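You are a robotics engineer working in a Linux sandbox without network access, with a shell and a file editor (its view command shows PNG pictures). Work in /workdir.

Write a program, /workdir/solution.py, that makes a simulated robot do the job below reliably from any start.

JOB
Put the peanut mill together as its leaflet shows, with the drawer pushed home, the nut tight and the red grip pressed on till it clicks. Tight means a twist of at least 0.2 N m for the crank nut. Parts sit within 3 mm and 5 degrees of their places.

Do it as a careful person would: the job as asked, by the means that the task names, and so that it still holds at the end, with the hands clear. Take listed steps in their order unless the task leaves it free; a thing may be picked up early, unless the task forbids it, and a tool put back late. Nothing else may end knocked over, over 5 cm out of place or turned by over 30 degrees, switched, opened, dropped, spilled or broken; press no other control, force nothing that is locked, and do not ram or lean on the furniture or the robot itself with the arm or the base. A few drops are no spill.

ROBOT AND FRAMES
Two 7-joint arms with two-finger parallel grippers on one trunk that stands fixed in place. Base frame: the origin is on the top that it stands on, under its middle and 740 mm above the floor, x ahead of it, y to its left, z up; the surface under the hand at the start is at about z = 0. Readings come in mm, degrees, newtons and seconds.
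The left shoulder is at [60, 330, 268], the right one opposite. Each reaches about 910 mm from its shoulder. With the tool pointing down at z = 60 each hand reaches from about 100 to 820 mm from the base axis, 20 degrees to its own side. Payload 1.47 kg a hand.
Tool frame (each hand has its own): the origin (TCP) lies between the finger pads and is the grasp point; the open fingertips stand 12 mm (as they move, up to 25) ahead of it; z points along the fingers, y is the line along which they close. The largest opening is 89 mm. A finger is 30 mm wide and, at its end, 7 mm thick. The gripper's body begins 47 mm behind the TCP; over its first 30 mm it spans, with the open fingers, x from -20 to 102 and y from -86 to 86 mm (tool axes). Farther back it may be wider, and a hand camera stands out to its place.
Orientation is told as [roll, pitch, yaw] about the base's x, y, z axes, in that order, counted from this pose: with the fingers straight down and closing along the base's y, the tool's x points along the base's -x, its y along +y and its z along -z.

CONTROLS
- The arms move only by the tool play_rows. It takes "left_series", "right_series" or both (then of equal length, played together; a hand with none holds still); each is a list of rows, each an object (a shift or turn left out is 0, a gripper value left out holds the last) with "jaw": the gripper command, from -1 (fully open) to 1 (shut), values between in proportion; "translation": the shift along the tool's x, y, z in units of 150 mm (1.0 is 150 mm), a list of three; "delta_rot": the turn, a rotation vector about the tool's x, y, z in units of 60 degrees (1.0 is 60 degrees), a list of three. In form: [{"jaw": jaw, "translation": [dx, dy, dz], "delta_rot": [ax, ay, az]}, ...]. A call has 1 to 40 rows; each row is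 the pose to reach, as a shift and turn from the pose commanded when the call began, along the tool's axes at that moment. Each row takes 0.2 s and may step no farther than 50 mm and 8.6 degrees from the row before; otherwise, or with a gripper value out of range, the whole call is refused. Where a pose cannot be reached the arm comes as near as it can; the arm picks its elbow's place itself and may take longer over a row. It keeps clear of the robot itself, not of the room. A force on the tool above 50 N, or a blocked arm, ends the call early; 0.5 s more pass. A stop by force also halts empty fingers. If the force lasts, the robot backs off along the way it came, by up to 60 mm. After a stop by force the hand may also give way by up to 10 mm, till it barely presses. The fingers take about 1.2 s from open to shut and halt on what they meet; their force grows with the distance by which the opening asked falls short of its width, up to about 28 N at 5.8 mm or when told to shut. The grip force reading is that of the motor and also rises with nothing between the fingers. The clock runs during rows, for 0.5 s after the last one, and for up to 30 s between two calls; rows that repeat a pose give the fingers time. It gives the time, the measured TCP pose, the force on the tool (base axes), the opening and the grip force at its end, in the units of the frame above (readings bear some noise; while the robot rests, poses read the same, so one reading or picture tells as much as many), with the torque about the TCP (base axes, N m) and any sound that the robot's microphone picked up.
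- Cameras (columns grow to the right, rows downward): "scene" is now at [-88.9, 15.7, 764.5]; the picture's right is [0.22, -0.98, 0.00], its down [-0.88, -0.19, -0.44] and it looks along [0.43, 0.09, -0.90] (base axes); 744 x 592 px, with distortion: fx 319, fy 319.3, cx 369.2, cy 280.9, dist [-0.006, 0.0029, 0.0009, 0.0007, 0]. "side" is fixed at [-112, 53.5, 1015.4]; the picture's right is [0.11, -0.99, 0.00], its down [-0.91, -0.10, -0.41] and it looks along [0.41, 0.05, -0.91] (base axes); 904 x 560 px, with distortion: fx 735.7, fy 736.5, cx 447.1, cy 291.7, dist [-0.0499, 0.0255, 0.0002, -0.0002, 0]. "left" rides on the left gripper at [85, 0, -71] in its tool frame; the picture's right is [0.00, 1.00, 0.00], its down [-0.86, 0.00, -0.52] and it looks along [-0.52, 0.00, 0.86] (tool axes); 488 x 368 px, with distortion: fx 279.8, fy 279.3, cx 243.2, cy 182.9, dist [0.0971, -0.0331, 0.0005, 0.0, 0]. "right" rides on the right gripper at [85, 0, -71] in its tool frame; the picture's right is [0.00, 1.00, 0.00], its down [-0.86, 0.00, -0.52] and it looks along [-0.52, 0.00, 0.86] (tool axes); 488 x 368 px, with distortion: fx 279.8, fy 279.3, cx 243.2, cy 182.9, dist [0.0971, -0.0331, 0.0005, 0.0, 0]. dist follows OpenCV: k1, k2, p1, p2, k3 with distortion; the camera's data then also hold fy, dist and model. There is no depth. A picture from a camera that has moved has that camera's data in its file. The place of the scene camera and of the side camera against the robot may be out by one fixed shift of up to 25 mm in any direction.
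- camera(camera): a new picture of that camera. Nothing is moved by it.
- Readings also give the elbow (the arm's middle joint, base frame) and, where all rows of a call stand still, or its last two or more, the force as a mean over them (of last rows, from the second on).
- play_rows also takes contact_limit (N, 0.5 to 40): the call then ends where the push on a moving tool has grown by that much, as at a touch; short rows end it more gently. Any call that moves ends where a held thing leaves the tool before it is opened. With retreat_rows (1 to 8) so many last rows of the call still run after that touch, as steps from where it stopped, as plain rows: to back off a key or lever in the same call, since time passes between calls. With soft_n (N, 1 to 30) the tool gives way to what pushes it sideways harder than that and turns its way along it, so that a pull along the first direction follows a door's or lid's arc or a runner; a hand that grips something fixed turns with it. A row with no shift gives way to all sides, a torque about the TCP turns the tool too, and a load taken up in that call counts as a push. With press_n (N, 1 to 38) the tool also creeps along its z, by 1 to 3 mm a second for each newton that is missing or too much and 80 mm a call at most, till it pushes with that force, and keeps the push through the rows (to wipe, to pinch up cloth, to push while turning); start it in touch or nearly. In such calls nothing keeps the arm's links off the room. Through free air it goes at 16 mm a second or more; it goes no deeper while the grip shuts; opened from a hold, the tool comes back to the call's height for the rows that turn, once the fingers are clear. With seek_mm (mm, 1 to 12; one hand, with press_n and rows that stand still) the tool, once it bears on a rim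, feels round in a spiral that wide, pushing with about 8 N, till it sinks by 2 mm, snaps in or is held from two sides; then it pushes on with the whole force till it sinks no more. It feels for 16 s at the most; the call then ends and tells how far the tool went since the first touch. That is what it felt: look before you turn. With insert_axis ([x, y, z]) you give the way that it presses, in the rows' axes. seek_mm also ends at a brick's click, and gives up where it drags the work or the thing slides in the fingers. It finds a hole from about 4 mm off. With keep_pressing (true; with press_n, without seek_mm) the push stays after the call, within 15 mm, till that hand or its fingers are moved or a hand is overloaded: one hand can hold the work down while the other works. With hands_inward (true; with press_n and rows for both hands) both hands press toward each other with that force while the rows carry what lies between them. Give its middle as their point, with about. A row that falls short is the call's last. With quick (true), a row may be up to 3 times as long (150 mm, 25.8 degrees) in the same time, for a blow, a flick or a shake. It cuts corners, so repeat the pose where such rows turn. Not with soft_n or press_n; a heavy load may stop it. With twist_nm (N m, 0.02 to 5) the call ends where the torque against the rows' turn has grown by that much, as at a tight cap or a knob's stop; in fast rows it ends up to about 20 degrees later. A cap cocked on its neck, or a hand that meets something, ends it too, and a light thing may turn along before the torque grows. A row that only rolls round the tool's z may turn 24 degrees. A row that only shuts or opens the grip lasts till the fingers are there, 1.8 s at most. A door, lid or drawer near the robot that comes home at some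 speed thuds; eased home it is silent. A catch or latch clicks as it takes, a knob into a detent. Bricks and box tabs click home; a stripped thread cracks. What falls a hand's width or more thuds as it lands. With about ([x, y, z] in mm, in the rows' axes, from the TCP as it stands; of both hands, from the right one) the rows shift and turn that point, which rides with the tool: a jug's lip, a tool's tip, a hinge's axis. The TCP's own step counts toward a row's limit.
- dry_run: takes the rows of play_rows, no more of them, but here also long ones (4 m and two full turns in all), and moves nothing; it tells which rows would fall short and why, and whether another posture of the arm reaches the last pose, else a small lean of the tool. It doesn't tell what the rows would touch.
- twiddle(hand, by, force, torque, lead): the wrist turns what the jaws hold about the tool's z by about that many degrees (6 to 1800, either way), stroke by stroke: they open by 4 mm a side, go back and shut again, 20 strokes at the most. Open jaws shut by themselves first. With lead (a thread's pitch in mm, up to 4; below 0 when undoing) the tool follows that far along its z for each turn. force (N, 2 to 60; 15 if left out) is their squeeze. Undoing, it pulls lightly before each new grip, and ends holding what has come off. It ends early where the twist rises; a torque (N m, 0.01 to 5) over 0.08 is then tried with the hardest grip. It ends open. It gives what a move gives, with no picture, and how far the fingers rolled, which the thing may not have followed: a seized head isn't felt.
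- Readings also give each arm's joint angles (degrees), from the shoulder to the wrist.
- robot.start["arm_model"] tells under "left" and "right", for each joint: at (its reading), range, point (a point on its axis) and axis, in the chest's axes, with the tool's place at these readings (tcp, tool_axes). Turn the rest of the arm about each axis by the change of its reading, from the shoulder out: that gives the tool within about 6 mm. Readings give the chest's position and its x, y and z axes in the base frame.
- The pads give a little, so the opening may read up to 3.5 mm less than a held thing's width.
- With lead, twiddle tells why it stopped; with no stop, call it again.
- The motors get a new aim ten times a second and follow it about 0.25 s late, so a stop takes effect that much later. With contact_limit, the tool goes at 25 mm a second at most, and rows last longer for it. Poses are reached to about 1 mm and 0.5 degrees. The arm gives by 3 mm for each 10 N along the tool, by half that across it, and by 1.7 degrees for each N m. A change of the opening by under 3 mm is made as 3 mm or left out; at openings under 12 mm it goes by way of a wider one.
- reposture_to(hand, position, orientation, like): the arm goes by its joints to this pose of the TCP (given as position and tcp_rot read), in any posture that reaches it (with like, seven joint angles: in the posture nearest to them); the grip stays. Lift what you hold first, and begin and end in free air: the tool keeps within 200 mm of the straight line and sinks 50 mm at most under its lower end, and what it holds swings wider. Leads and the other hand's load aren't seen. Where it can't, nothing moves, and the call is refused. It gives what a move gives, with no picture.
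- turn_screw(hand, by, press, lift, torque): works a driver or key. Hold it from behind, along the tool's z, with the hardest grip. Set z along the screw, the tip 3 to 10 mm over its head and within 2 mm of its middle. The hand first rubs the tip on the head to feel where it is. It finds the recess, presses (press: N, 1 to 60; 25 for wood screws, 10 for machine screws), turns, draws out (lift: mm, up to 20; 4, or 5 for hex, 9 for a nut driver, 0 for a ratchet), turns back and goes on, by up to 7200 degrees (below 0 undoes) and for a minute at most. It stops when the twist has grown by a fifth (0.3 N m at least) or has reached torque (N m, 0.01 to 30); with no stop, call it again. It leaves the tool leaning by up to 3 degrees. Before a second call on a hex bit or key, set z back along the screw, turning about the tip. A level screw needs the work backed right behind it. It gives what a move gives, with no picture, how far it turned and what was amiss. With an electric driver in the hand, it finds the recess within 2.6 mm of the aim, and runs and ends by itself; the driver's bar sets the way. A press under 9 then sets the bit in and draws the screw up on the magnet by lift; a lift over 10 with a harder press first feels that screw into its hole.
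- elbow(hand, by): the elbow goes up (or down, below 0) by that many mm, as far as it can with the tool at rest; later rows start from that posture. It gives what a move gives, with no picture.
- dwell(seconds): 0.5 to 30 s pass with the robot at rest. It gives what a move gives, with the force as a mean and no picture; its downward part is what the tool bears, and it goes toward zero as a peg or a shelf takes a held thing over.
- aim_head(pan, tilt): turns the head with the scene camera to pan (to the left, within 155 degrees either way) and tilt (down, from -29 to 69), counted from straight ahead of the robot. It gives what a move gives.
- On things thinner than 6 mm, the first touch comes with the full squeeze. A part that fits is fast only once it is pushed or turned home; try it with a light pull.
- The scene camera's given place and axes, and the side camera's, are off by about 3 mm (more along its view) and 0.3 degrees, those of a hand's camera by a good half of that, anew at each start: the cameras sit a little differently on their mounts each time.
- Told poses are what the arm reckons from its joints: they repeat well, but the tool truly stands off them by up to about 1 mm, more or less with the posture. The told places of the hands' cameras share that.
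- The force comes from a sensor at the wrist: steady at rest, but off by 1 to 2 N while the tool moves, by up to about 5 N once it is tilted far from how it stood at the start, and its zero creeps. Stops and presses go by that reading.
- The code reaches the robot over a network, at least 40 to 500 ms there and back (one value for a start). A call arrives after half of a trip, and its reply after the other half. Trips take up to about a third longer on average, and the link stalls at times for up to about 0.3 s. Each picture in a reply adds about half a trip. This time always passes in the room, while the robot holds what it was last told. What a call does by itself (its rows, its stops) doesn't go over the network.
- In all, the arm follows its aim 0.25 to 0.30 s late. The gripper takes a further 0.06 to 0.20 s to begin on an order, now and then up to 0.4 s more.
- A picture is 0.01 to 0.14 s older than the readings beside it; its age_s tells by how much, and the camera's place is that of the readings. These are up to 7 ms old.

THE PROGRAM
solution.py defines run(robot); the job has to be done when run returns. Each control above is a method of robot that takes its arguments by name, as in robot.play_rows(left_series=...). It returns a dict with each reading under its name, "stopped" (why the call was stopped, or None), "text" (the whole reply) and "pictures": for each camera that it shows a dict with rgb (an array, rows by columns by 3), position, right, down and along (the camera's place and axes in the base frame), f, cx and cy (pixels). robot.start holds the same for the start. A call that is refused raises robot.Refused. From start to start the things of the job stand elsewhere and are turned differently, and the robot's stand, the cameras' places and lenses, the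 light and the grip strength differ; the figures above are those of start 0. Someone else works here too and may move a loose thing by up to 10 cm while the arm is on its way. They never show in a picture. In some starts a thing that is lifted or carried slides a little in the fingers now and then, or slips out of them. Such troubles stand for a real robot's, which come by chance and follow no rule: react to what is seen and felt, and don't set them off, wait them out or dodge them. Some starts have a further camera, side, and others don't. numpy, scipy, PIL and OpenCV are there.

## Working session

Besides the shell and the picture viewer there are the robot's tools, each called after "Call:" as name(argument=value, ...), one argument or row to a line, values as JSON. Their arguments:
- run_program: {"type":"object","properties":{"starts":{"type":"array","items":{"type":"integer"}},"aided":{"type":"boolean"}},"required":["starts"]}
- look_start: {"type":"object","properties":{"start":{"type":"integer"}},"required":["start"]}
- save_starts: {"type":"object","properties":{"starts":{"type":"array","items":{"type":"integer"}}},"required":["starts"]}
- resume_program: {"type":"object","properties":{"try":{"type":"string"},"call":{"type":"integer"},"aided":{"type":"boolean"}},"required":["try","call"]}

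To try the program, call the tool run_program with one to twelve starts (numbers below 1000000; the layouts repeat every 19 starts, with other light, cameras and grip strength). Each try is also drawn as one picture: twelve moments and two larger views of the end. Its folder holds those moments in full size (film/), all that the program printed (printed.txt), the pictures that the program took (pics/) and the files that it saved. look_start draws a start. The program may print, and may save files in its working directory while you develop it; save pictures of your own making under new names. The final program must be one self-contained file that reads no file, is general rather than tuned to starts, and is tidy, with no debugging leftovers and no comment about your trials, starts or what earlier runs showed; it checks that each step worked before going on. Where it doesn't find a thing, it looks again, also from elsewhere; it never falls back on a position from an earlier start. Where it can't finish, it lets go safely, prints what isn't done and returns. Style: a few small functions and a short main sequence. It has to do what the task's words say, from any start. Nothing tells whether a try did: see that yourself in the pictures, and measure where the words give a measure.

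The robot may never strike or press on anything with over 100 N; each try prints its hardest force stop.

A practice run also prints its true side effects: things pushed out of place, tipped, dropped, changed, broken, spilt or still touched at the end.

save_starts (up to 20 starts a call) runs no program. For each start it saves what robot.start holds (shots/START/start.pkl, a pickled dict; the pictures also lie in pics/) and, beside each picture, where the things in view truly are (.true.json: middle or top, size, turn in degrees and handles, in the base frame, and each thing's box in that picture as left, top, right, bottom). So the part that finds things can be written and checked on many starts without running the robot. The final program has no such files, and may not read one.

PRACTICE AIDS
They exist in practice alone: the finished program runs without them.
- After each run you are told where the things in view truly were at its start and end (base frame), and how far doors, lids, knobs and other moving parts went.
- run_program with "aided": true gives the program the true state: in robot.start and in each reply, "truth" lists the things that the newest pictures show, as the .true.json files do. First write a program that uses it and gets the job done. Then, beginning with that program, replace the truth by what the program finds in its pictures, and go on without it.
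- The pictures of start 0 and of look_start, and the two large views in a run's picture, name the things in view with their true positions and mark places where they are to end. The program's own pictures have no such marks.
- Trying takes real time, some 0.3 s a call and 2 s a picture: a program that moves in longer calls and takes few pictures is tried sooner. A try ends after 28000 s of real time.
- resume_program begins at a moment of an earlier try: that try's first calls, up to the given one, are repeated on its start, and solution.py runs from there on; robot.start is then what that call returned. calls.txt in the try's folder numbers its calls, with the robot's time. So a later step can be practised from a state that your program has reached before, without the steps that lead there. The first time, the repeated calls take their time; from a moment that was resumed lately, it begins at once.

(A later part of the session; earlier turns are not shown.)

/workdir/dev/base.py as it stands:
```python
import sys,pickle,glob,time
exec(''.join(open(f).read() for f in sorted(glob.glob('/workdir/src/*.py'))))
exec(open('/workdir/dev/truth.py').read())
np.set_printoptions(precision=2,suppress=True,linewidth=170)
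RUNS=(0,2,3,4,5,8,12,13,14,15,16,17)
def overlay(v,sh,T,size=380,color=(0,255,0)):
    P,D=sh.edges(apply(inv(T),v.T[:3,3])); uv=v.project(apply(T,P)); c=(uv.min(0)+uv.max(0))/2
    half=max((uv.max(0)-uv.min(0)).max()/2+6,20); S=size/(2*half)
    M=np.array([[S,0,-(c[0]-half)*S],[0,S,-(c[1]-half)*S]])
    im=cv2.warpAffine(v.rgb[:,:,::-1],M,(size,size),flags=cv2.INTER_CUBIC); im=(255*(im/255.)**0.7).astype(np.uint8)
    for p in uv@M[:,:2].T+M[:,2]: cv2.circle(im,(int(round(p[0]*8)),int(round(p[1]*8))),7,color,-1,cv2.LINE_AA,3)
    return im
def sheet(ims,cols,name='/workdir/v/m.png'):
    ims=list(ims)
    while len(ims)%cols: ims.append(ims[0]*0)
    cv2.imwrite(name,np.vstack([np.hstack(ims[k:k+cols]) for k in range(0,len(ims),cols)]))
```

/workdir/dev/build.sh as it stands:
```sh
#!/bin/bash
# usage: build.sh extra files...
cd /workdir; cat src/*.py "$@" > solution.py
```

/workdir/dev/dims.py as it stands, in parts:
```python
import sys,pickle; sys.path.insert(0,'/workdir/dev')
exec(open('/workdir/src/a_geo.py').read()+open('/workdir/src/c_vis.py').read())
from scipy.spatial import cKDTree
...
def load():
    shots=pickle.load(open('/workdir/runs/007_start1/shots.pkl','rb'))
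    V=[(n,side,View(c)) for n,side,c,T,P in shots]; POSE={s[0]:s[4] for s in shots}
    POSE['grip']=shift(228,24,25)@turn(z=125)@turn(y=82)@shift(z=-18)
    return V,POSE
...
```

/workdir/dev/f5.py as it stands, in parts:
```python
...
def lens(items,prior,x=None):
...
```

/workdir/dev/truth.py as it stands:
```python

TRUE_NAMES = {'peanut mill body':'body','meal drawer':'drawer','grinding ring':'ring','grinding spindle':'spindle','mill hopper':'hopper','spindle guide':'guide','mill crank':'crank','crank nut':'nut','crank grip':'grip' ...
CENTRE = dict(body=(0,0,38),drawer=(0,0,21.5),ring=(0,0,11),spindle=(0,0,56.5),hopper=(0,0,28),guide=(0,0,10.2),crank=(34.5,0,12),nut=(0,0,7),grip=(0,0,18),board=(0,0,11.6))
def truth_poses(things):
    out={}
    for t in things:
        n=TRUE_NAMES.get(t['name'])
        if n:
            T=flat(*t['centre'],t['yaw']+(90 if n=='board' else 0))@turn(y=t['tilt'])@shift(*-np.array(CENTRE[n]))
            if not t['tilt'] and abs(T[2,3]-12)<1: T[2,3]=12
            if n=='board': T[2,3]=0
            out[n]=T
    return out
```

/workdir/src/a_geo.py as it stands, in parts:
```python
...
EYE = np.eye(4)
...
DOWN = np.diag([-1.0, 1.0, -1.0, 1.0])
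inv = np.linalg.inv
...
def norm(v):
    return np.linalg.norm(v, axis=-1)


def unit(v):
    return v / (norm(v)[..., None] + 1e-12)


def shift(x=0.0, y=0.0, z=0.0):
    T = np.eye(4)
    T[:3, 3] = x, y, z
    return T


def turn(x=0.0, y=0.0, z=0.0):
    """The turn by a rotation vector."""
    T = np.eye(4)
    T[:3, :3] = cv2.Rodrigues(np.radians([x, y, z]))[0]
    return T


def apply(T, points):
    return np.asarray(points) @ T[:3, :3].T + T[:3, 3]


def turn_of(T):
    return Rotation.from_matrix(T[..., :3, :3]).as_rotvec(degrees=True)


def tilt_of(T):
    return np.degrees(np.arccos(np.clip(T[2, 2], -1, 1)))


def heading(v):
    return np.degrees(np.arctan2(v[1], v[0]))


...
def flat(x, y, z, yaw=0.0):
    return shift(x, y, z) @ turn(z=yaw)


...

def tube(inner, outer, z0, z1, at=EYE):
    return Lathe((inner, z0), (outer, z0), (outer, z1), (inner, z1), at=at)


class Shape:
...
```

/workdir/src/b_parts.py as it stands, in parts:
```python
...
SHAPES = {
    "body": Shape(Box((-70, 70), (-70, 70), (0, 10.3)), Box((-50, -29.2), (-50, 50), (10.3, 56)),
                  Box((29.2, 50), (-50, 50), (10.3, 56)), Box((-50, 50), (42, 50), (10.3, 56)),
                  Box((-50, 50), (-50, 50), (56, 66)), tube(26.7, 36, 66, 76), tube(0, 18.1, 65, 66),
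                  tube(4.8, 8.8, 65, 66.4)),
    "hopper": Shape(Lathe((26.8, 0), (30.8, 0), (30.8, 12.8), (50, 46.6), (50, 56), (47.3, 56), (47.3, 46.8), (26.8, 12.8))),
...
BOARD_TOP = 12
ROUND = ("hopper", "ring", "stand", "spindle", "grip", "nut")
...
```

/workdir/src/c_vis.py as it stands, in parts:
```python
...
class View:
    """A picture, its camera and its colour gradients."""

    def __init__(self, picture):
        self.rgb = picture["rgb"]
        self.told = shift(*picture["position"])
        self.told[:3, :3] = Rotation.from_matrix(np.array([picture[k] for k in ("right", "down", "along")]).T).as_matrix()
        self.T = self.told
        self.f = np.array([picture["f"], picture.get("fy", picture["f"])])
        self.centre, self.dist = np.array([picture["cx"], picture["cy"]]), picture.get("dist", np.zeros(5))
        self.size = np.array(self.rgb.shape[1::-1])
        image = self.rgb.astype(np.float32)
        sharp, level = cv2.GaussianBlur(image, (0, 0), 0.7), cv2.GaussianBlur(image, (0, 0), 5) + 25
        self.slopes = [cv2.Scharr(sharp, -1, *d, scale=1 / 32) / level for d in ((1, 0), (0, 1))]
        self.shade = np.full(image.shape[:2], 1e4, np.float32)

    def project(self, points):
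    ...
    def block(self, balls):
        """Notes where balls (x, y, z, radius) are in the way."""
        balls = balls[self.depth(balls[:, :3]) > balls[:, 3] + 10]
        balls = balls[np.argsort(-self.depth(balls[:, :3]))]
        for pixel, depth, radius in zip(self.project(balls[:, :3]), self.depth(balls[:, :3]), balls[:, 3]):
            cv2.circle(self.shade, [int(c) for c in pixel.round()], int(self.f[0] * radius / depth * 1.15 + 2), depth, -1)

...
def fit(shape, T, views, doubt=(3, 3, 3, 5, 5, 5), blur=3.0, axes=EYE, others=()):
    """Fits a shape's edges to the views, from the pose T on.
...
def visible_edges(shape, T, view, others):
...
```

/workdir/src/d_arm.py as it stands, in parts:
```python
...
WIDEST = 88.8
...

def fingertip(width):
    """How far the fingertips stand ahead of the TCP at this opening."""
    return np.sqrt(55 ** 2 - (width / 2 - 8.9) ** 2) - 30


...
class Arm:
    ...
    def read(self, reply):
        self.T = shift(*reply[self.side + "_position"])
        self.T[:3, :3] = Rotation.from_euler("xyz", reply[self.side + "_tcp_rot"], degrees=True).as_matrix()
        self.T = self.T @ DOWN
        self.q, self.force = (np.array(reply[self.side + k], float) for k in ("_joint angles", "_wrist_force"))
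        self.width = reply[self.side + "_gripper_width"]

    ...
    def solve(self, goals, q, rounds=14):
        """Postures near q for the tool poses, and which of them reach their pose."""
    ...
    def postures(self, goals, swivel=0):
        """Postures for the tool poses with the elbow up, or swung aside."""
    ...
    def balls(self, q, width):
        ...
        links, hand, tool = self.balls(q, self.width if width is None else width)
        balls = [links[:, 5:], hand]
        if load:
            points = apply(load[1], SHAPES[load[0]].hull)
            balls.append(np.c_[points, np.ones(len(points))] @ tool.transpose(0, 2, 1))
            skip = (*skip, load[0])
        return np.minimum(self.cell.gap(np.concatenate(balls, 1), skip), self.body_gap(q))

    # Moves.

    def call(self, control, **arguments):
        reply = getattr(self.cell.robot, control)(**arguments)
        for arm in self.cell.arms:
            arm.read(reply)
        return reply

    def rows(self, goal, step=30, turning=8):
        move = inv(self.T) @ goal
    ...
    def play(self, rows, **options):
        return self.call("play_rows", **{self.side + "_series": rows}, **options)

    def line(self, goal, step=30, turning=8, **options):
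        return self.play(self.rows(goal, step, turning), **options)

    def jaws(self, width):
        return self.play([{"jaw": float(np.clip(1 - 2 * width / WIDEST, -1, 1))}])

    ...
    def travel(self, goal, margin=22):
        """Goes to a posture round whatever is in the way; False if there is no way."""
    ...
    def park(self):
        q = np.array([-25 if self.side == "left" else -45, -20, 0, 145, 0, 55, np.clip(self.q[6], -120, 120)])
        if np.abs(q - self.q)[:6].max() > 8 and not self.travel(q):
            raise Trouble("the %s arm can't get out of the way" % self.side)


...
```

```bash
cd /workdir && python - <<'E'
s=open('src/c_vis.py').read()
s=s.replace('''    def __init__(self, picture):
        self.rgb = picture["rgb"]
        self.told = shift(*picture["position"])
        self.told[:3, :3] = Rotation.from_matrix(np.array([picture[k] for k in ("right", "down", "along")]).T).as_matrix()
        self.T = self.told
''','''    def __init__(self, picture, lens=EYE):
        self.rgb = picture["rgb"]
        self.told = shift(*picture["position"])
        self.told[:3, :3] = Rotation.from_matrix(np.array([picture[k] for k in ("right", "down", "along")]).T).as_matrix()
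        self.T = self.told @ lens
''')
open('src/c_vis.py','w').write(s)
s=open('src/a_geo.py').read()
s=s.replace('''def tube(inner''','''class Lines:
    """Bare edges, each given by its two ends."""
    at = back = EYE

    def __init__(self, ends):
        lines = [np.linspace(a, b, 3 + int(norm(b - a) / 1.5)) for a, b in np.array(ends)]
        self.points, self.ways = np.vstack(lines), np.vstack([unit(np.gradient(line, axis=0)) for line in lines])

    def gap(self, points):
        return np.ones(points.shape[:-1])

    def edges(self, eye):
        return self.points, self.ways


def tube(inner''')
open('src/a_geo.py','w').write(s)
s=open('src/d_arm.py').read()
s=s.replace('''def fingertip(width):''','''# The outline of the open fingers, as the hand's camera sees it.
FINGERS = Shape(Lines([np.array(ends) * (1, side, 1) for side in (1, -1) for ends in (
    ((-11, 44.4, 10.3), (10, 44.4, 10.3)), ((-14.6, 44.4, -13), (-14.55, 44.4, 7.5)),
    ((13.7, 47.5, 11.55), (13.7, 49.8, 11.55)), ((13.7, 52.8, -1), (13.7, 52.8, 9.5)))]))


def fingertip(width):''')
s=s.replace('''    # Moves.
''','''    def calibrate(self, picture):
        """Finds from the open fingers how far the camera sits from its told place."""
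        view = View(picture)
        seen = fit(FINGERS, self.T, [view], (2, 2, 4, 0.01, 0.01, 0.01), 3, view.T)[0]
        self.lens = shift(*(self.T - seen)[:3, 3] @ view.T[:3, :3])

    # Moves.
''')
open('src/d_arm.py','w').write(s)
E
cat > src/e_cell.py <<'E'


# ---------------------------------------------------------------- the workplace

def outside(*beyond):
    """The distance from a box, given how far beyond each of its faces a point lies."""
    return norm(np.maximum(np.stack(beyond, -1), 0)) + np.minimum(np.max(beyond, 0), 0)


class Cell:
    """The robot and where things are believed to be."""

    def __init__(self, robot):
        self.robot, self.poses, self.board = robot, {}, flat(330, 20, 0)
        self.arms = [Arm(self, side) for side in ("left", "right")]

    def mate(self, arm):
        return self.arms[arm is self.arms[0]]

    def gap(self, balls, skip=()):
        """The clearance of sets of balls from the table, board, leaflet, walls, shelves, screens and parts."""
        points, radius = balls[..., :3], balls[..., 3]
        x, _, z = np.moveaxis(points, -1, 0)
        bx, by, _ = np.moveaxis(apply(inv(self.board), points), -1, 0)
        floor = [] if "floor" in skip else [z, outside(np.abs(bx) - 170, np.abs(by) - 380, z - BOARD_TOP)]
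        gap = np.min([*floor, outside((174 + 0.5 * z - bx) * 0.89, np.abs(by) - 290, z - 270), 365 - bx, 760 - by,
                      outside(-bx, 590 - z), outside(520 - by, 590 - z), outside(x + 200, z - 370)], 0)
        for name, T in self.poses.items():
            shape = SHAPES[name]
            near = norm(points - apply(T, shape.middle)) - radius < shape.radius + 30
            if name not in skip and near.any():
                gap[near] = np.minimum(gap[near], shape.gap(apply(inv(T), points[near])))
        return (gap - radius).min(1)

    def look(self, arm):
        view = View(arm.call("camera", camera=arm.side)["pictures"][arm.side], arm.lens)
        view.block(np.vstack([balls[0] for a in self.arms for balls in a.balls(a.q, a.width)[:2]]))
        return view

    def others(self, name):
        held = [(a.held[0], a.T @ a.held[1]) for a in self.arms if a.held]
        return [(SHAPES[n], T) for n, T in {**self.poses, **dict(held)}.items() if n != name]
E
cat > dev/t4.py <<'E'
from base import *
class Rb: pass
E2=pickle.load(open('fingE2.pkl','rb'))
for i in range(19):
    rb=Rb(); rb.start=pickle.load(open(f'/workdir/shots/{i}/start.pkl','rb')); c=Cell(rb)
    o=[]
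    for k,a in enumerate(c.arms):
        a.calibrate(rb.start['pictures'][a.side]); o+=list(a.lens[:3,3]-E2[2*i+k]-(0,.3,1))
    print(i,np.array(o))
E
cd dev && python t4.py
```

```text
0 [-0.09  0.12  0.12  0.04  0.17 -0.16]
1 [ 0.04 -0.02 -0.08 -0.01  0.04  0.02]
2 [ 0.06  0.26 -0.19 -0.12 -0.18  0.11]
3 [-0.08  0.03 -0.16 -0.03  0.1   0.12]
4 [-0.08 -0.03 -0.06 -0.03 -0.11 -0.01]
5 [-0.15  0.23  0.04  0.2   0.16 -0.09]
6 [ 0.   -0.01 -0.05 -0.01  0.01 -0.02]
7 [ 0.05  0.02 -0.03 -0.04 -0.06 -0.08]
8 [ 0.18 -0.03  0.09  0.08 -0.05  0.04]
9 [ 0.04 -0.   -0.04  0.04  0.02 -0.01]
10 [ 0.02  0.03 -0.03 -0.05  0.06 -0.01]
11 [-1.96 -1.17 -5.27 -0.02  0.08  0.04]
12 [ 0.02 -0.   -0.09  0.16  0.43 -0.21]
13 [-0.15 -0.06 -0.13 -0.06  0.32 -0.17]
14 [ 0.01  0.28  0.06  0.26  0.1  -0.02]
15 [-0.25 -0.04  0.1   0.26  0.13  0.19]
16 [ 0.07  0.02 -0.16  0.27  0.18  0.34]
17 [-0.12 -0.33  0.07 -0.2  -0.15  0.09]
18 [ 0.03 -0.   -0.06  0.02  0.01 -0.01]
```

```bash
cd /workdir/dev && cat > t4.py <<'E'
from base import *
class Rb: pass
ims=[]
for i in range(19):
    rb=Rb(); rb.start=pickle.load(open(f'/workdir/shots/{i}/start.pkl','rb')); c=Cell(rb)
    for k,a in enumerate(c.arms):
        v=View(rb.start['pictures'][a.side]); o=[]
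        for d in (-5,0,5):
            T,s,n=fit(FINGERS,shift(*-d*v.T[:3,2])@a.T,[v],(3,3,5,.01,.01,.01),2.5,v.T); o.append((s,(a.T-T)[:3,3]@v.T[:3,:3],T))
        if np.ptp([x[1] for x in o],axis=0).max()>.3: print(i,k,[(round(x[0],2),x[1]) for x in o])
        else: print(round(o[0][0],2),end=' ')
        if i==11 and k==0: ims=[overlay(v,FINGERS,x[2],900)[250:650] for x in o]
sheet(ims,1)
E
python t4.py
```

```text
0.7 0.73 0.73 0.72 0.73 0.74 0.75 3 1 [(np.float64(0.37), array([ 2.26, -0.71, -1.48])), (np.float64(0.71), array([ 2.55, -0.42, -0.71])), (np.float64(0.71), array([ 2.55, -0.42, -0.7 ]))]
4 0 [(np.float64(0.35), array([-1.67, -1.29, -2.28])), (np.float64(0.72), array([-2.97, -0.66,  1.19])), (np.float64(0.72), array([-2.97, -0.66,  1.19]))]
0.73 0.75 0.75 0.71 0.72 0.75 0.73 8 0 [(np.float64(0.47), array([-2.08, -0.68, -2.43])), (np.float64(0.7), array([-0.17,  1.06,  2.84])), (np.float64(0.7), array([-0.17,  1.06,  2.85]))]
0.71 0.72 0.74 0.73 0.74 11 0 [(np.float64(0.28), array([-1.32, -1.6 , -2.52])), (np.float64(0.31), array([ 0.3 , -1.6 ,  0.54])), (np.float64(0.74), array([ 2.62, -0.29,  6.45]))]
0.72 12 0 [(np.float64(0.67), array([-1.56, -1.63, -3.58])), (np.float64(0.67), array([-1.56, -1.63, -3.57])), (np.float64(0.4), array([-0.05, -0.91, -0.  ]))]
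0.74 0.75 0.73 14 0 [(np.float64(0.23), array([-0.66,  5.42, -4.69])), (np.float64(0.72), array([-0.63, -1.45,  7.01])), (np.float64(0.72), array([-0.63, -1.45,  7.02]))]
0.76 0.74 0.73 0.74 0.74 0.71 0.73 0.73 0.72 
```

View /workdir/v/m.png

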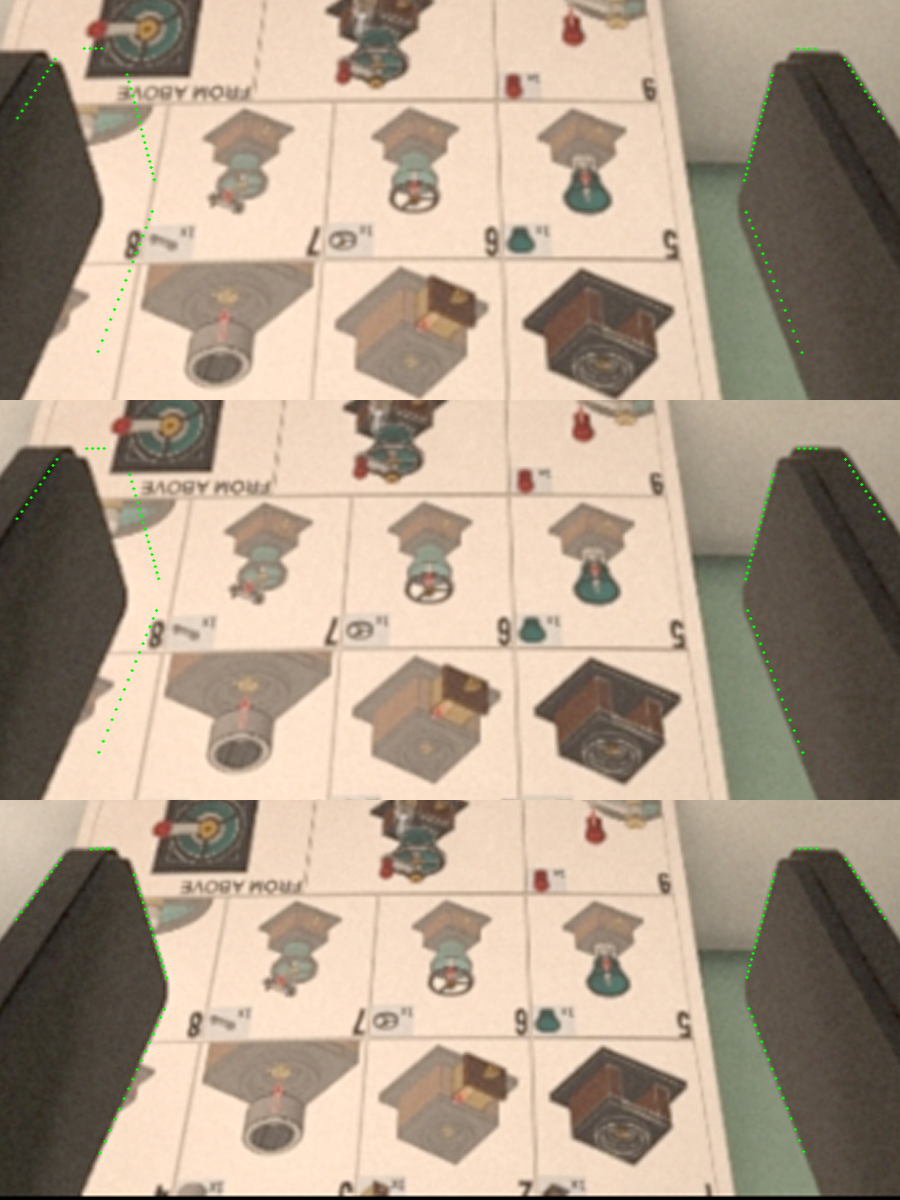

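```bash
cd /workdir && python - <<'E'
s=open('src/d_arm.py').read()
s=s.replace('''        seen = fit(FINGERS, self.T, [view], (2, 2, 4, 0.01, 0.01, 0.01), 3, view.T)[0]
''','''        starts = [shift(*view.T[:3, :3] @ (x, y, z)) @ self.T for x in (-2, 2) for y in (-1.5, 1.5) for z in (-6, 0, 6)]
        seen = max((fit(FINGERS, T, [view], (4, 4, 6, 0.01, 0.01, 0.01), 2.5, view.T) for T in starts), key=lambda f: f[1])[0]
''')
open('src/d_arm.py','w').write(s)
E
cat > dev/dbg.py <<'E'

import pickle,time,os
np.set_printoptions(precision=2,suppress=True,linewidth=170)
NPIC=[0]
def overlay(v,items,tag):
    im=cv2.resize(v.rgb[:,:,::-1],None,fx=2,fy=2,interpolation=cv2.INTER_CUBIC); im=(255*(im/255.)**0.7).astype(np.uint8)
    for k,(sh,T) in enumerate(items):
        P,D=visible_edges(sh,T,v,[x for j,x in enumerate(items) if j!=k])
        if len(P):
            for p in v.project(apply(T,P))*2+.5: cv2.circle(im,(int(round(p[0]*8)),int(round(p[1]*8))),7,[(0,255,0),(255,0,255),(0,255,255)][k%3],-1,cv2.LINE_AA,3)
    cv2.putText(im,tag,(5,25),0,.8,(0,0,255),2)
    cv2.imwrite('o%03d_%s.jpg'%(NPIC[0],tag.replace(' ','_')),im); NPIC[0]+=1
def say(tag,arm,r):
    print('%-14s t=%.0f p=%s F=%s M=%s w=%.1f gf=%.0f %s %s'%(tag,r['clock'],arm.T[:3,3].round(1),arm.force.round(1),np.array(r[arm.side+'_moment']).round(2),arm.width,r[arm.side+'_grasp_force'],r['stopped'] or '',{k:v for k,v in r.items() if k not in STD and v}or''))
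STD={'clock','stopped','text','pictures','truth','chest position','chest axes','head pan, tilt','arm_model'}|{s+k for s in('left','right') for k in('_position','_tcp_rot','_wrist_force','_moment','_gripper_width','_grasp_force','_joint angles','_elbow')}
def pose(T): return '%s tilt %.1f yaw %.1f'%(T[:3,3].round(2),tilt_of(T),heading(T[:3,0]))
E
cat > dev/x1.py <<'E'

def grasp(point, yaw, width, depth, pitch=0):
    return shift(*point) @ turn(z=yaw) @ turn(y=pitch) @ DOWN @ shift(z=depth - fingertip(width))
Y=range(0,360,30)
GR=dict(drawer=(55,[grasp((0,-14,25),y,55,12) for y in (90,)]),ring=(52,[grasp((0,0,17),y,52,5) for y in Y]),
 spindle=(12,[grasp((0,0,82),y,12,12) for y in Y]),hopper=(3,[turn(z=y)@grasp((0,48,52),0,3,4) for y in Y]),
 guide=(23,[grasp((0,0,16),y,23,4.5) for y in Y]),crank=(22,[grasp((0,0,7),y,22,4.5) for y in (0,180)]),
 nut=(27,[grasp((0,0,9),y,27,4.5) for y in Y]),grip=(28,[grasp((0,0,26.7),y,28,8) for y in Y]))
def best(cell,arms,goals,width,skip,load=None,back=60):
    out=[]
    for arm in arms:
        q,ok=arm.postures(np.array(goals)); q2,ok2=arm.solve(np.array(goals)@shift(z=-back),q)
        g=np.minimum(arm.gap(q,width,(*skip,'floor')),arm.gap(q2,width,(*skip,'floor')))
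        for i in range(len(goals)):
            if ok[i] and ok2[i]: out.append((min(g[i],15)-np.abs(q2[i]-arm.q)[:6].sum()/60-abs(q2[i,6])/40,g[i],arm,i,q2[i]))
    return max(out,key=lambda o:o[0])
def pick(cell,name,arm):
    w,Gs=GR[name]; op=min(w+26,WIDEST)
    _,g,arm,i,q=best(cell,[arm],[cell.poses[name]@G for G in Gs],op,(name,)); G=Gs[i]
    print('pick',name,arm.side,i,g.round(1))
    assert arm.travel(q)
    v=cell.look(arm); T0=cell.poses[name]
    T,s,n=fit(SHAPES[name],T0,[v],(4,4,.7,.3,.3,.01 if name in ROUND else 4),3,others=cell.others(name)); cell.poses[name]=T
    print(' refit',pose(T),'d',(T-T0)[:3,3],round(s,2),round(n)); overlay(v,[(SHAPES[name],T)],'pre '+name)
    arm.jaws(op); arm.line(T@G@shift(z=-30)); say('down',arm,arm.line(T@G,10,contact_limit=8)); print(' miss',(inv(arm.T)@T@G)[:3,3])
    H=inv(arm.T)@T
    say('shut',arm,arm.jaws(0)); H=shift(y=(inv(G)-H)[1,3])@H
    del cell.poses[name]; arm.held=(name,H)
    say('lift',arm,arm.line(shift(z=50)@arm.T,10)); inhand(cell,arm,cell.look(arm))
def inhand(cell,arm,v):
    name,H=arm.held
    T,s,n=fit(SHAPES[name],arm.T@H,[v],(2,.5,.7,2,2,.01 if name in ROUND else 2),2,arm.T); H2=inv(arm.T)@T
    print(' inhand',(H2-H)[:3,3],turn_of(H2@inv(H)),round(s,2),round(n)); arm.held=(name,H2); overlay(v,[(SHAPES[name],T)],'held '+name)
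def target(cell,arm,name,v):
    T0=cell.poses[name]
    T,s,n=fit(SHAPES[name],T0,[v],(2,2,.7,.2,.2,.01 if name in ROUND else 1),2,others=cell.others(name)); cell.poses[name]=T
    print(' target',name,pose(T),'d',(T-T0)[:3,3],round(s,2),round(n)); overlay(v,[(SHAPES[name],T),(SHAPES[arm.held[0]],arm.T@arm.held[1])] if arm.held else [(SHAPES[name],T)],'target '+name)
def check(cell,arm,names):
    r=cell.robot.camera(camera='scene'); TP=truth_poses(r['truth']); 
    for n in names:
        if n in TP: print(' TRUE',n,pose(inv(TP['body'])@TP[n]) if n!='body' and 'body' in TP else pose(TP[n]))
def begin(robot):
    cell=Cell(robot); TP=truth_poses(robot.start['truth']); cell.board=TP.pop('board'); cell.poses=TP
    for a in cell.arms: a.calibrate(robot.start['pictures'][a.side])
    for a in cell.arms: a.line(shift(-20,0,235-a.T[2,3])@a.T)
    return cell
def drawer(cell,arm):
    cell.mate(arm).park(); pick(cell,'drawer',arm)
    at=lambda y,z=0: cell.poses['body']@shift(0,y,10.3+z)@inv(arm.held[1])
    q,ok=arm.postures(np.array([at(-122,12)])); assert ok[0] and arm.travel(q[0])
    v=cell.look(arm); inhand(cell,arm,v); target(cell,arm,'body',v)
    say('low',arm,arm.line(at(-114,1.5),10)); print(' miss',(inv(arm.T)@at(-114,1.5))[:3,3]); v=cell.look(arm); target(cell,arm,'body',v)
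    say('in',arm,arm.line(at(-57,1.5),5,contact_limit=5)); say('open',arm,arm.jaws(75)); arm.held=None
    cell.poses['drawer']=cell.poses['body']@shift(0,-57,10.3)
    arm.line(shift(z=70)@arm.T); v=cell.look(arm); target(cell,arm,'body',v); target(cell,arm,'drawer',v)
    P=lambda y,z: cell.poses['body']@shift(0,y-57-14.5,z+25)@turn(z=90)@DOWN
    arm.jaws(5); arm.line(P(-70,70)); arm.line(P(-70,23))
    for y in (-45,-35,-25,-20,-18,-16):
        r=arm.line(P(y,23),3,contact_limit=8); say('push%d'%y,arm,r); print((inv(cell.poses['body'])@arm.T)[1,3]+71.5)
        if r['stopped']: break
    arm.line(P(-40,23)); arm.line(P(-40,100)); arm.jaws(90); cell.poses['drawer']=cell.poses['body']@shift(0,-19,10.3)
    v=cell.look(arm); target(cell,arm,'body',v); target(cell,arm,'drawer',v); check(cell,arm,['body','drawer'])
def mount(cell,arm,name,on,z,entry,yaws=Y,press=6):
    cell.mate(arm).park(); pick(cell,name,arm)
    B=cell.poses['body']
    def at(h): 
        T=cell.poses[on]; p=apply(T,(0,0,apply(inv(T),apply(B,(0,0,entry)))[2]))
        return flat(p[0],p[1],B[2,3]+h,yaw)@inv(arm.held[1])
    goals=[]
    for yaw in yaws: goals.append(at(entry-15))
    _,g,_,i,q=best(cell,[arm],goals,arm.width+10,(on,),back=40); yaw=yaws[i]; print('place',i,g)
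    assert arm.travel(q)
    v=cell.look(arm); inhand(cell,arm,v); target(cell,arm,on,v)
    arm.line(at(entry+4),10); print(' miss',(inv(arm.T)@at(entry+4))[:3,3]); v=cell.look(arm); inhand(cell,arm,v); target(cell,arm,on,v)
    r=arm.line(at(z-5),3,contact_limit=4); say('down',arm,r); h=lambda:(arm.T@arm.held[1])[2,3]-B[2,3]; print(' height',h(),'miss',(inv(arm.T)@at(h()))[:3,3])
    if h()>z+2.5:
        r=arm.play([{}]*4,press_n=press,seek_mm=4); say('seek',arm,r); print(' height',h(),r['text'][:300])
    cell.poses[name]=arm.T@arm.held[1]; say('open',arm,arm.jaws(arm.width+16)); arm.held=None
    arm.line(shift(z=55)@arm.T,15); arm.jaws(90); v=cell.look(arm); target(cell,arm,name,v); check(cell,arm,['body',name])
def save(cell,tag):
    pickle.dump((cell.poses,cell.board,[(a.lens,a.held) for a in cell.arms]),open('state_%s.pkl'%tag,'wb')); print('SAVED',tag)
def run(robot):
    cell=begin(robot); L,R=cell.arms
    drawer(cell,L); save(cell,'drawer')
    mount(cell,R,'ring','body',66,76); save(cell,'ring')
    mount(cell,R,'spindle','body',57,88); save(cell,'spindle')
    mount(cell,L,'hopper','ring',76,170); save(cell,'hopper')
    mount(cell,L,'guide','spindle',125,163); save(cell,'guide')
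E
dev/build.sh dev/truth.py dev/dbg.py dev/x1.py && python -c "import solution"
```

```text
(no output)
```

Call:
run_program(
  starts=[9],
  aided=true,
)

```text
start 9: the program crashed; ended at 13 s after 6 calls; force stops 0; side effects: none; picture: runs/009_start9/film.png
truly, at the start (base frame, mm): peanut mill body middle [360.0, 0.0, 50.0], turned -90.0 degrees; meal drawer middle [283.0, 163.0, 34.0], turned 144.0 degrees; grinding ring middle [259.0, -125.0, 23.0], turned 10.0 degrees; grinding spindle middle [367.0, -344.0, 69.0], turned 72.0 degrees; mill hopper middle [459.0, 330.0, 40.0], turned -153.0 degrees; spindle guide middle [455.0, 155.0, 22.0], turned -90.0 degrees; mill crank middle [430.0, -329.0, 24.0], turned 67.0 degrees; crank nut middle [351.0, -116.0, 19.0], turned 87.0 degrees; crank grip middle [164.0, -352.0, 13.0], turned 73.0 degrees; roast peanut dish middle [452.0, -309.0, 649.0], turned -90.0 degrees; new year tray board middle [560.0, -153.0, 626.0], turned -90.0 degrees; peanut mill board middle [370.0, 0.0, 12.0], turned -90.0 degrees; peanut mill leaflet middle [642.0, 0.0, 133.0], turned -90.0 degrees
truly, at the end (base frame, mm): peanut mill body middle [360.0, 0.0, 50.0], turned -90.0 degrees; meal drawer middle [283.0, 163.0, 34.0], turned 144.0 degrees; grinding ring middle [259.0, -125.0, 23.0], turned 10.0 degrees; grinding spindle middle [367.0, -344.0, 69.0], turned 72.0 degrees; mill hopper middle [459.0, 330.0, 40.0], turned -153.0 degrees; spindle guide middle [455.0, 155.0, 22.0], turned -90.0 degrees; mill crank middle [430.0, -329.0, 24.0], turned 67.0 degrees; crank nut middle [351.0, -116.0, 19.0], turned 87.0 degrees; crank grip middle [164.0, -352.0, 13.0], turned 73.0 degrees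; peanut mill board middle [370.0, 0.0, 12.0], turned -90.0 degrees; peanut mill leaflet middle [642.0, 0.0, 133.0], turned -90.0 degrees
pick drawer left 0 66.7
Traceback (most recent call last):
  File "solution.py", line 759, in run
    drawer(cell,L); save(cell,'drawer')
    ~~~~~~^^^^^^^^
  File "solution.py", line 723, in drawer
    cell.mate(arm).park(); pick(cell,'drawer',arm)
                           ~~~~^^^^^^^^^^^^^^^^^^^
  File "solution.py", line 697, in pick
    v=cell.look(arm); T0=cell.poses[name]
  File "solution.py", line 640, in look
    view = View(arm.call("camera", camera=arm.side)["pictures"][arm.side], arm.lens)
                ~~~~~~~~^^^^^^^^^^^^^^^^^^^^^^^^^^^
  File "solution.py", line 519, in call
    arm.read(reply)
    ~~~~~~~~^^^^^^^
  File "solution.py", line 431, in read
    self.T = shift(*reply[self.side + "_position"])
                    ~~~~~^^^^^^^^^^^^^^^^^^^^^^^^^
KeyError: 'left_position'
```

```bash
cd /workdir && sed -i 's/View(arm.call("camera", camera=arm.side)/View(self.robot.camera(camera=arm.side)/' src/e_cell.py && dev/build.sh dev/truth.py dev/dbg.py dev/x1.py
```

```text
(no output)
```

Call:
run_program(
  starts=[9],
  aided=true,
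)

```text
start 9: the program ran to its end; ended at 175 s after 116 calls; force stops 0; side effects: none; picture: runs/010_start9/film.png
truly, at the start (base frame, mm): peanut mill body middle [360.0, 0.0, 50.0], turned -90.0 degrees; meal drawer middle [283.0, 163.0, 34.0], turned 144.0 degrees; grinding ring middle [259.0, -125.0, 23.0], turned 10.0 degrees; grinding spindle middle [367.0, -344.0, 69.0], turned 72.0 degrees; mill hopper middle [459.0, 330.0, 40.0], turned -153.0 degrees; spindle guide middle [455.0, 155.0, 22.0], turned -90.0 degrees; mill crank middle [430.0, -329.0, 24.0], turned 67.0 degrees; crank nut middle [351.0, -116.0, 19.0], turned 87.0 degrees; crank grip middle [164.0, -352.0, 13.0], turned 73.0 degrees; roast peanut dish middle [452.0, -309.0, 649.0], turned -90.0 degrees; new year tray board middle [560.0, -153.0, 626.0], turned -90.0 degrees; peanut mill board middle [370.0, 0.0, 12.0], turned -90.0 degrees; peanut mill leaflet middle [642.0, 0.0, 133.0], turned -90.0 degrees
truly, at the end (base frame, mm): peanut mill body middle [360.0, 0.0, 50.0], turned -90.0 degrees; meal drawer middle [340.0, 0.0, 46.0], turned -90.0 degrees; grinding ring middle [361.0, 0.0, 89.0], turned 30.0 degrees; grinding spindle middle [360.0, 0.0, 126.0], turned 120.0 degrees; mill hopper middle [361.0, 0.0, 116.0], turned 151.0 degrees; spindle guide middle [360.0, 0.0, 147.0], turned -120.0 degrees; mill crank middle [430.0, -329.0, 24.0], turned 67.0 degrees; crank nut middle [351.0, -116.0, 19.0], turned 87.0 degrees; crank grip middle [164.0, -352.0, 13.0], turned 73.0 degrees; peanut mill board middle [370.0, 0.0, 12.0], turned -90.0 degrees; peanut mill leaflet middle [642.0, 0.0, 133.0], turned -90.0 degrees
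4.  159.5] F=[-0.3 -0.3  0.1] M=[ 0.03 -0.06  0.01] w=20.7 gf=0  {'left_mean force': [-0.36, -0.35, 0.24], 'right_mean force': [-0.13, 0.16, -0.13], "left joints allow a turn about the tool's z of": [170.0, -180.0]}
 target hopper [361.1    0.58  87.32] tilt 0.3 yaw 150.2 d [ 0.21 -0.37  0.02] 0.66 672
 TRUE body [360.   0.  12.] tilt 0.0 yaw -90.0
 TRUE hopper [-1.  1. 76.] tilt 0.0 yaw -119.0
SAVED hopper
pick guide left 8 46.3
 refit [454.86 155.11  11.37] tilt 0.4 yaw -89.8 d [-0.14  0.11 -0.63] 0.58 823
down           t=156 p=[455.2 155.4  48.3] F=[-0.3 -0.1  0.4] M=[-0.01 -0.06  0.01] w=48.8 gf=0  {"left joints allow a turn about the tool's z of": [210.0, -190.0]}
 miss [-0.39  0.44  0.48]
shut           t=158 p=[454.9 155.1  48.5] F=[-0.3 -0.4  0.5] M=[0.01 0.03 0.  ] w=21.8 gf=28  {'left_mean force': [-0.2, -0.2, 0.74], 'right_mean force': [-0.18, 0.22, -0.15], "left joints allow a turn about the tool's z of": [210.0, -190.0]}
lift           t=160 p=[454.6 155.4  98.7] F=[ 0.  -0.4 -0.9] M=[0.05 0.   0.  ] w=21.8 gf=28  {"left joints allow a turn about the tool's z of": [170.0, -180.0]}
 inhand [ 0.    0.12 -0.57] [0.09 0.16 7.63] 0.56 785
place 8 35.276525410193855
 inhand [ 0.27  0.07 -0.57] [0.21 0.59 0.32] 0.57 786
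 target spindle [359.75  -0.07  68.56] tilt 0.2 yaw 120.1 d [ 0.5  -0.22 -0.09] 0.46 161
 miss [-0.25 -0.13  0.  ]
 inhand [-0.18 -0.25  0.24] [-0.15 -0.33 -0.  ] 0.57 786
 target spindle [359.32   0.24  68.49] tilt 0.2 yaw 120.1 d [-0.43  0.31 -0.07] 0.46 143
down           t=170 p=[359.7  -0.3 173.2] F=[-0.7  0.   0.7] M=[-0.01 -0.11 -0.01] w=21.8 gf=28 stopped in row 16 (left hand): the force on the tool changed by as much as was asked; the commanded pose now lies on the row's line, as far along as the tool got {"left joints allow a turn about the tool's z of": [170.0, -180.0], 'stopped in row 16 (left hand)': "the force on the tool changed by as much as was asked; the commanded pose now lies on the row's line, as far along as the tool got"}
 height 126.06107665284159 miss [-0.04  0.41  0.  ]
open           t=171 p=[359.7  -0.3 173.2] F=[-0.4 -0.2  0.3] M=[ 0.   -0.06  0.  ] w=37.4 gf=0  {'left_mean force': [-0.51, -0.13, 0.38], 'right_mean force': [-0.05, 0.16, -0.05], "left joints allow a turn about the tool's z of": [170.0, -180.0]}
 target guide [359.76  -0.25 136.77] tilt 0.1 yaw -119.8 d [ 0.33 -0.39 -0.41] 0.58 821
 TRUE body [360.   0.  12.] tilt 0.0 yaw -90.0
 TRUE guide [  0.    0.  124.8] tilt 0.0 yaw -30.0
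SAVED guide
```

```bash
cd /workdir && sed -e 's/{.left_mean.*//; s/{"[lr][a-z]* joints.*//; s/the force on the tool changed.*/TOUCH/' runs/010_start9/printed.txt | cut -c1-220; ls runs/010_start9
```

```text
pick drawer left 0 66.7
 refit [282.69 162.14  11.21] tilt 0.4 yaw 143.9 d [-0.31 -0.86 -0.79] 0.62 528
down           t=17 p=[291.2 172.8  46.5] F=[-0.3 -0.2  0.3] M=[ 0.02 -0.04 -0.01] w=80.7 gf=0  
 miss [ 0.12 -0.58  0.44]
shut           t=19 p=[291.4 172.9  47.4] F=[-0.4  0.2  0.7] M=[ 0.02 -0.09  0.01] w=56.2 gf=27  
lift           t=21 p=[291.  172.7  96.7] F=[ 0.  -0.3 -0.6] M=[ 0.03 -0.01  0.  ] w=56.2 gf=28  
 inhand [-0.19 -0.11  0.41] [ 0.35 -0.14  0.09] 0.58 487
 inhand [-0.28  0.32 -0.62] [-0.33 -0.35  0.02] 0.59 486
 target body [361.92  -0.09  11.87] tilt 0.0 yaw -90.0 d [ 1.92 -0.09 -0.13] 0.42 30
low            t=30 p=[233.6   0.1  59.6] F=[-0.4 -0.4  0.1] M=[ 0.04 -0.09 -0.01] w=56.2 gf=27  
 miss [-0.29 -0.37  0.83]
 target body [360.54   0.71  11.9 ] tilt 0.0 yaw -90.2 d [-1.38  0.79  0.03] 0.26 26
in             t=34 p=[288.6   0.4  59.2] F=[0.2 0.1 0.9] M=[ 0.05 -0.06 -0.02] w=56.2 gf=28 stopped in row 12 (left hand): TOUCH
open           t=35 p=[288.3   0.5  58.2] F=[-0.4 -0.1  0.1] M=[ 0.   -0.06  0.  ] w=75.3 gf=0  
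 target body [361.95  -0.1   11.15] tilt 0.2 yaw -89.9 d [ 1.41 -0.81 -0.75] 0.59 925
 target drawer [302.04   0.47  23.17] tilt 0.1 yaw -90.2 d [-1.51 -0.39  0.97] 0.58 353
push-45        t=44 p=[245.6   0.1  58.4] F=[-0.3  0.   0.2] M=[-0.01  0.01  0.  ] w=4.3 gf=0  
-44.67611478084547
push-35        t=45 p=[255.7   0.   59.3] F=[-0.4 -0.1  0.3] M=[ 0.02 -0.04 -0.01] w=4.3 gf=0  
-34.57298941804976
push-25        t=46 p=[265.   -0.2  58.8] F=[-0.2 -0.4  0. ] M=[ 0.05 -0.01  0.01] w=4.3 gf=0  
-25.27509765441863
push-20        t=48 p=[267.1   0.4  56.9] F=[-5.3 -0.7  0.5] M=[0.02 0.06 0.  ] w=0.0 gf=15  
-23.181464545056315
push-18        t=50 p=[267.1   0.6  56.9] F=[-1.1 -0.1  0.6] M=[0.02 0.01 0.01] w=0.0 gf=22 stopped in row 2 (left hand): TOUCH
-23.1812582188266
 target body [362.93   0.1   10.8 ] tilt 0.4 yaw -89.8 d [ 0.98  0.19 -0.35] 0.59 882
 target drawer [343.11  -0.08  21.56] tilt 0.2 yaw -90.0 d [0.2  0.04 0.18] 0.58 209
 TRUE body [360.   0.  12.] tilt 0.0 yaw -90.0
 TRUE drawer [ -0.  -20.   12.5] tilt 0.0 yaw 0.0
SAVED drawer
pick ring right 7 30.8
 refit [ 258.29 -124.94   10.92] tilt 0.0 yaw 10.0 d [-0.71  0.06 -1.08] 0.59 271
down           t=68 p=[ 258.8 -124.6   45.3] F=[-0.2 -0.1  0.1] M=[ 0.02 -0.03  0.  ] w=78.0 gf=0  
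 miss [-0.61 -0.05  0.11]
shut           t=70 p=[ 258.6 -124.9   45.3] F=[-0.4  0.   0.4] M=[0.02 0.01 0.01] w=51.5 gf=28  
lift           t=72 p=[ 258.8 -125.1   95.3] F=[-0.2  0.3 -1.6] M=[-0.04 -0.03  0.  ] w=51.5 gf=27  
 inhand [-0.39 -0.33  0.72] [ 0.01 -0.66  0.  ] 0.48 331
place 1 24.406694129295147
 inhand [-0.33 -0.03 -0.03] [0.13 0.05 0.  ] 0.54 335
 target body [359.17   0.53  11.66] tilt 0.4 yaw -89.9 d [-3.76  0.43  0.86] 0.61 1299
 miss [ 1.05 -0.01 -0.77]
 inhand [-0.13 -0.01 -0.17] [ 0.1  -0.36  0.  ] 0.58 336
 target body [359.13   0.27  12.03] tilt 0.5 yaw -89.9 d [-0.04 -0.25  0.36] 0.63 1078
down           t=79 p=[359.5   0.  111.6] F=[-0.2  0.1 -1.6] M=[-0.01 -0.03  0.01] w=51.5 gf=28 stopped in row 7 (right hand): TOUCH
 height 65.88152510391679 miss [0.53 0.57 0.  ]
open           t=81 p=[361.   -0.1 111.7] F=[-0.3  0.1 -0.1] M=[-0.02 -0.05  0.  ] w=67.1 gf=0  
 target ring [359.61  -0.31  76.19] tilt 0.2 yaw 30.3 d [ 0.98  0.32 -0.49] 0.67 196
 TRUE body [360.   0.  12.] tilt 0.0 yaw -90.0
 TRUE ring [ 0.  1. 66.] tilt 0.0 yaw 120.0
SAVED ring
pick spindle right 4 100.2
 refit [ 366.53 -343.15   11.87] tilt 0.1 yaw 72.0 d [-0.47  0.85 -0.13] 0.5 238
down           t=92 p=[ 366.8 -343.6  106.4] F=[-0.2  0.2  0.1] M=[-0.02 -0.03  0.  ] w=37.8 gf=0  
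 miss [-0.06 -0.43 -0.39]
shut           t=94 p=[ 366.8 -343.6  106.4] F=[-0.3  0.3  0.2] M=[-0.01 -0.04  0.  ] w=12.1 gf=28  
lift           t=96 p=[ 366.9 -343.   156.9] F=[ 0.   0.3 -2. ] M=[-0.05 -0.01  0.  ] w=12.1 gf=28  
 inhand [-0.06 -0.04  0.06] [0.05 0.52 0.  ] 0.44 282
place 4 75.51458212458544
 inhand [0.11 0.25 0.17] [-0.08 -0.    0.  ] 0.44 274
 target body [358.98   0.86  11.34] tilt 0.6 yaw -90.0 d [-0.15  0.59 -0.68] 0.58 993
 miss [-0.69  0.02  0.52]
 inhand [-0.08 -0.28  0.02] [-0.04  0.04  0.  ] 0.45 282
 target body [358.92   0.95  11.12] tilt 0.7 yaw -89.9 d [-0.05  0.09 -0.23] 0.55 1029
down           t=106 p=[359.7   1.4 163.6] F=[-0.1  0.5  0.1] M=[-0.01 -0.09  0.  ] w=12.1 gf=28 stopped in row 14 (right hand): TOUCH
 height 56.79343988974152 miss [-0.67  0.31  0.01]
open           t=107 p=[358.7   0.4 163.4] F=[-0.3  0.3  0.1] M=[-0.05 -0.04  0.  ] w=28.1 gf=0  
 target spindle [359.25   0.15  68.64] tilt 0.2 yaw 120.1 d [-0.05 -0.69 -0.18] 0.45 229
 TRUE body [360.   0.  12.] tilt 0.0 yaw -90.0
 TRUE spindle [ 0.   0.  57.5] tilt 0.0 yaw -150.0
SAVED spindle
pick hopper left 11 50.5
 refit [458.78 330.18  11.31] tilt 0.1 yaw -153.0 d [-0.22  0.18 -0.69] 0.66 709
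down           t=124 p=[456.3 282.6  83.5] F=[-0.4 -0.3  0.4] M=[ 0.03 -0.04  0.01] w=29.2 gf=0  
 miss [-0.16  0.44 -0.25]
shut           t=126 p=[456.2 282.7  83.4] F=[-0.4 -0.6  0.3] M=[0.03 0.   0.02] w=5.1 gf=27  
lift           t=128 p=[456.1 282.7 133.3] F=[-0.4 -0.1 -1.2] M=[-0.05 -0.05  0.  ] w=5.1 gf=27  
 inhand [-0.68  0.6  -0.11] [-0.   -0.12  0.  ] 0.61 678
place 5 40.524576168982634
 inhand [-0.41 -0.34 -0.4 ] [-0.27 -0.14  0.  ] 0.61 691
 target ring [361.12   1.22  76.14] tilt 0.2 yaw 30.3 d [ 1.51  1.53 -0.05] 0.68 127
 miss [-0.01  0.93  0.67]
 inhand [-0.03  0.42  0.77] [0.07 0.1  0.  ] 0.6 673
 target ring [360.78   0.93  75.99] tilt 0.2 yaw 30.3 d [-0.34 -0.29 -0.15] 0.72 104
down           t=141 p=[320.1 -23.8 159.5] F=[-0.6  0.   0.5] M=[ 0.02 -0.04  0.02] w=5.1 gf=28 stopped in row 35 (left hand): TOUCH
 height 76.180811021706 miss [-0.39 -0.31 -0.13]
open           t=143 p=[320.1 -24.  159.5] F=[-0.3 -0.3  0.1] M=[ 0.03 -0.06  0.01] w=20.7 gf=0  
 target hopper [361.1    0.58  87.32] tilt 0.3 yaw 150.2 d [ 0.21 -0.37  0.02] 0.66 672
 TRUE body [360.   0.  12.] tilt 0.0 yaw -90.0
 TRUE hopper [-1.  1. 76.] tilt 0.0 yaw -119.0
SAVED hopper
pick guide left 8 46.3
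 refit [454.86 155.11  11.37] tilt 0.4 yaw -89.8 d [-0.14  0.11 -0.63] 0.58 823
down           t=156 p=[455.2 155.4  48.3] F=[-0.3 -0.1  0.4] M=[-0.01 -0.06  0.01] w=48.8 gf=0  
 miss [-0.39  0.44  0.48]
shut           t=158 p=[454.9 155.1  48.5] F=[-0.3 -0.4  0.5] M=[0.01 0.03 0.  ] w=21.8 gf=28  
lift           t=160 p=[454.6 155.4  98.7] F=[ 0.  -0.4 -0.9] M=[0.05 0.   0.  ] w=21.8 gf=28  
 inhand [ 0.    0.12 -0.57] [0.09 0.16 7.63] 0.56 785
place 8 35.276525410193855
 inhand [ 0.27  0.07 -0.57] [0.21 0.59 0.32] 0.57 786
 target spindle [359.75  -0.07  68.56] tilt 0.2 yaw 120.1 d [ 0.5  -0.22 -0.09] 0.46 161
 miss [-0.25 -0.13  0.  ]
 inhand [-0.18 -0.25  0.24] [-0.15 -0.33 -0.  ] 0.57 786
 target spindle [359.32   0.24  68.49] tilt 0.2 yaw 120.1 d [-0.43  0.31 -0.07] 0.46 143
down           t=170 p=[359.7  -0.3 173.2] F=[-0.7  0.   0.7] M=[-0.01 -0.11 -0.01] w=21.8 gf=28 stopped in row 16 (left hand): TOUCH
 height 126.06107665284159 miss [-0.04  0.41  0.  ]
open           t=171 p=[359.7  -0.3 173.2] F=[-0.4 -0.2  0.3] M=[ 0.   -0.06  0.  ] w=37.4 gf=0  
 target guide [359.76  -0.25 136.77] tilt 0.1 yaw -119.8 d [ 0.33 -0.39 -0.41] 0.58 821
 TRUE body [360.   0.  12.] tilt 0.0 yaw -90.0
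 TRUE guide [  0.    0.  124.8] tilt 0.0 yaw -30.0
SAVED guide
calls.txt
film
film.png
o000_pre_drawer.jpg
o001_held_drawer.jpg
o002_held_drawer.jpg
o003_target_body.jpg
o004_target_body.jpg
o005_target_body.jpg
o006_target_drawer.jpg
o007_target_body.jpg
o008_target_drawer.jpg
o009_pre_ring.jpg
o010_held_ring.jpg
o011_held_ring.jpg
o012_target_body.jpg
o013_held_ring.jpg
o014_target_body.jpg
o015_target_ring.jpg
o016_pre_spindle.jpg
o017_held_spindle.jpg
o018_held_spindle.jpg
o019_target_body.jpg
o020_held_spindle.jpg
o021_target_body.jpg
o022_target_spindle.jpg
o023_pre_hopper.jpg
o024_held_hopper.jpg
o025_held_hopper.jpg
o026_target_ring.jpg
o027_held_hopper.jpg
o028_target_ring.jpg
o029_target_hopper.jpg
o030_pre_guide.jpg
o031_held_guide.jpg
o032_held_guide.jpg
o033_target_spindle.jpg
o034_held_guide.jpg
o035_target_spindle.jpg
o036_target_guide.jpg
pics
printed.txt
solution.py
state_drawer.pkl
state_guide.pkl
state_hopper.pkl
state_ring.pkl
state_spindle.pkl
```

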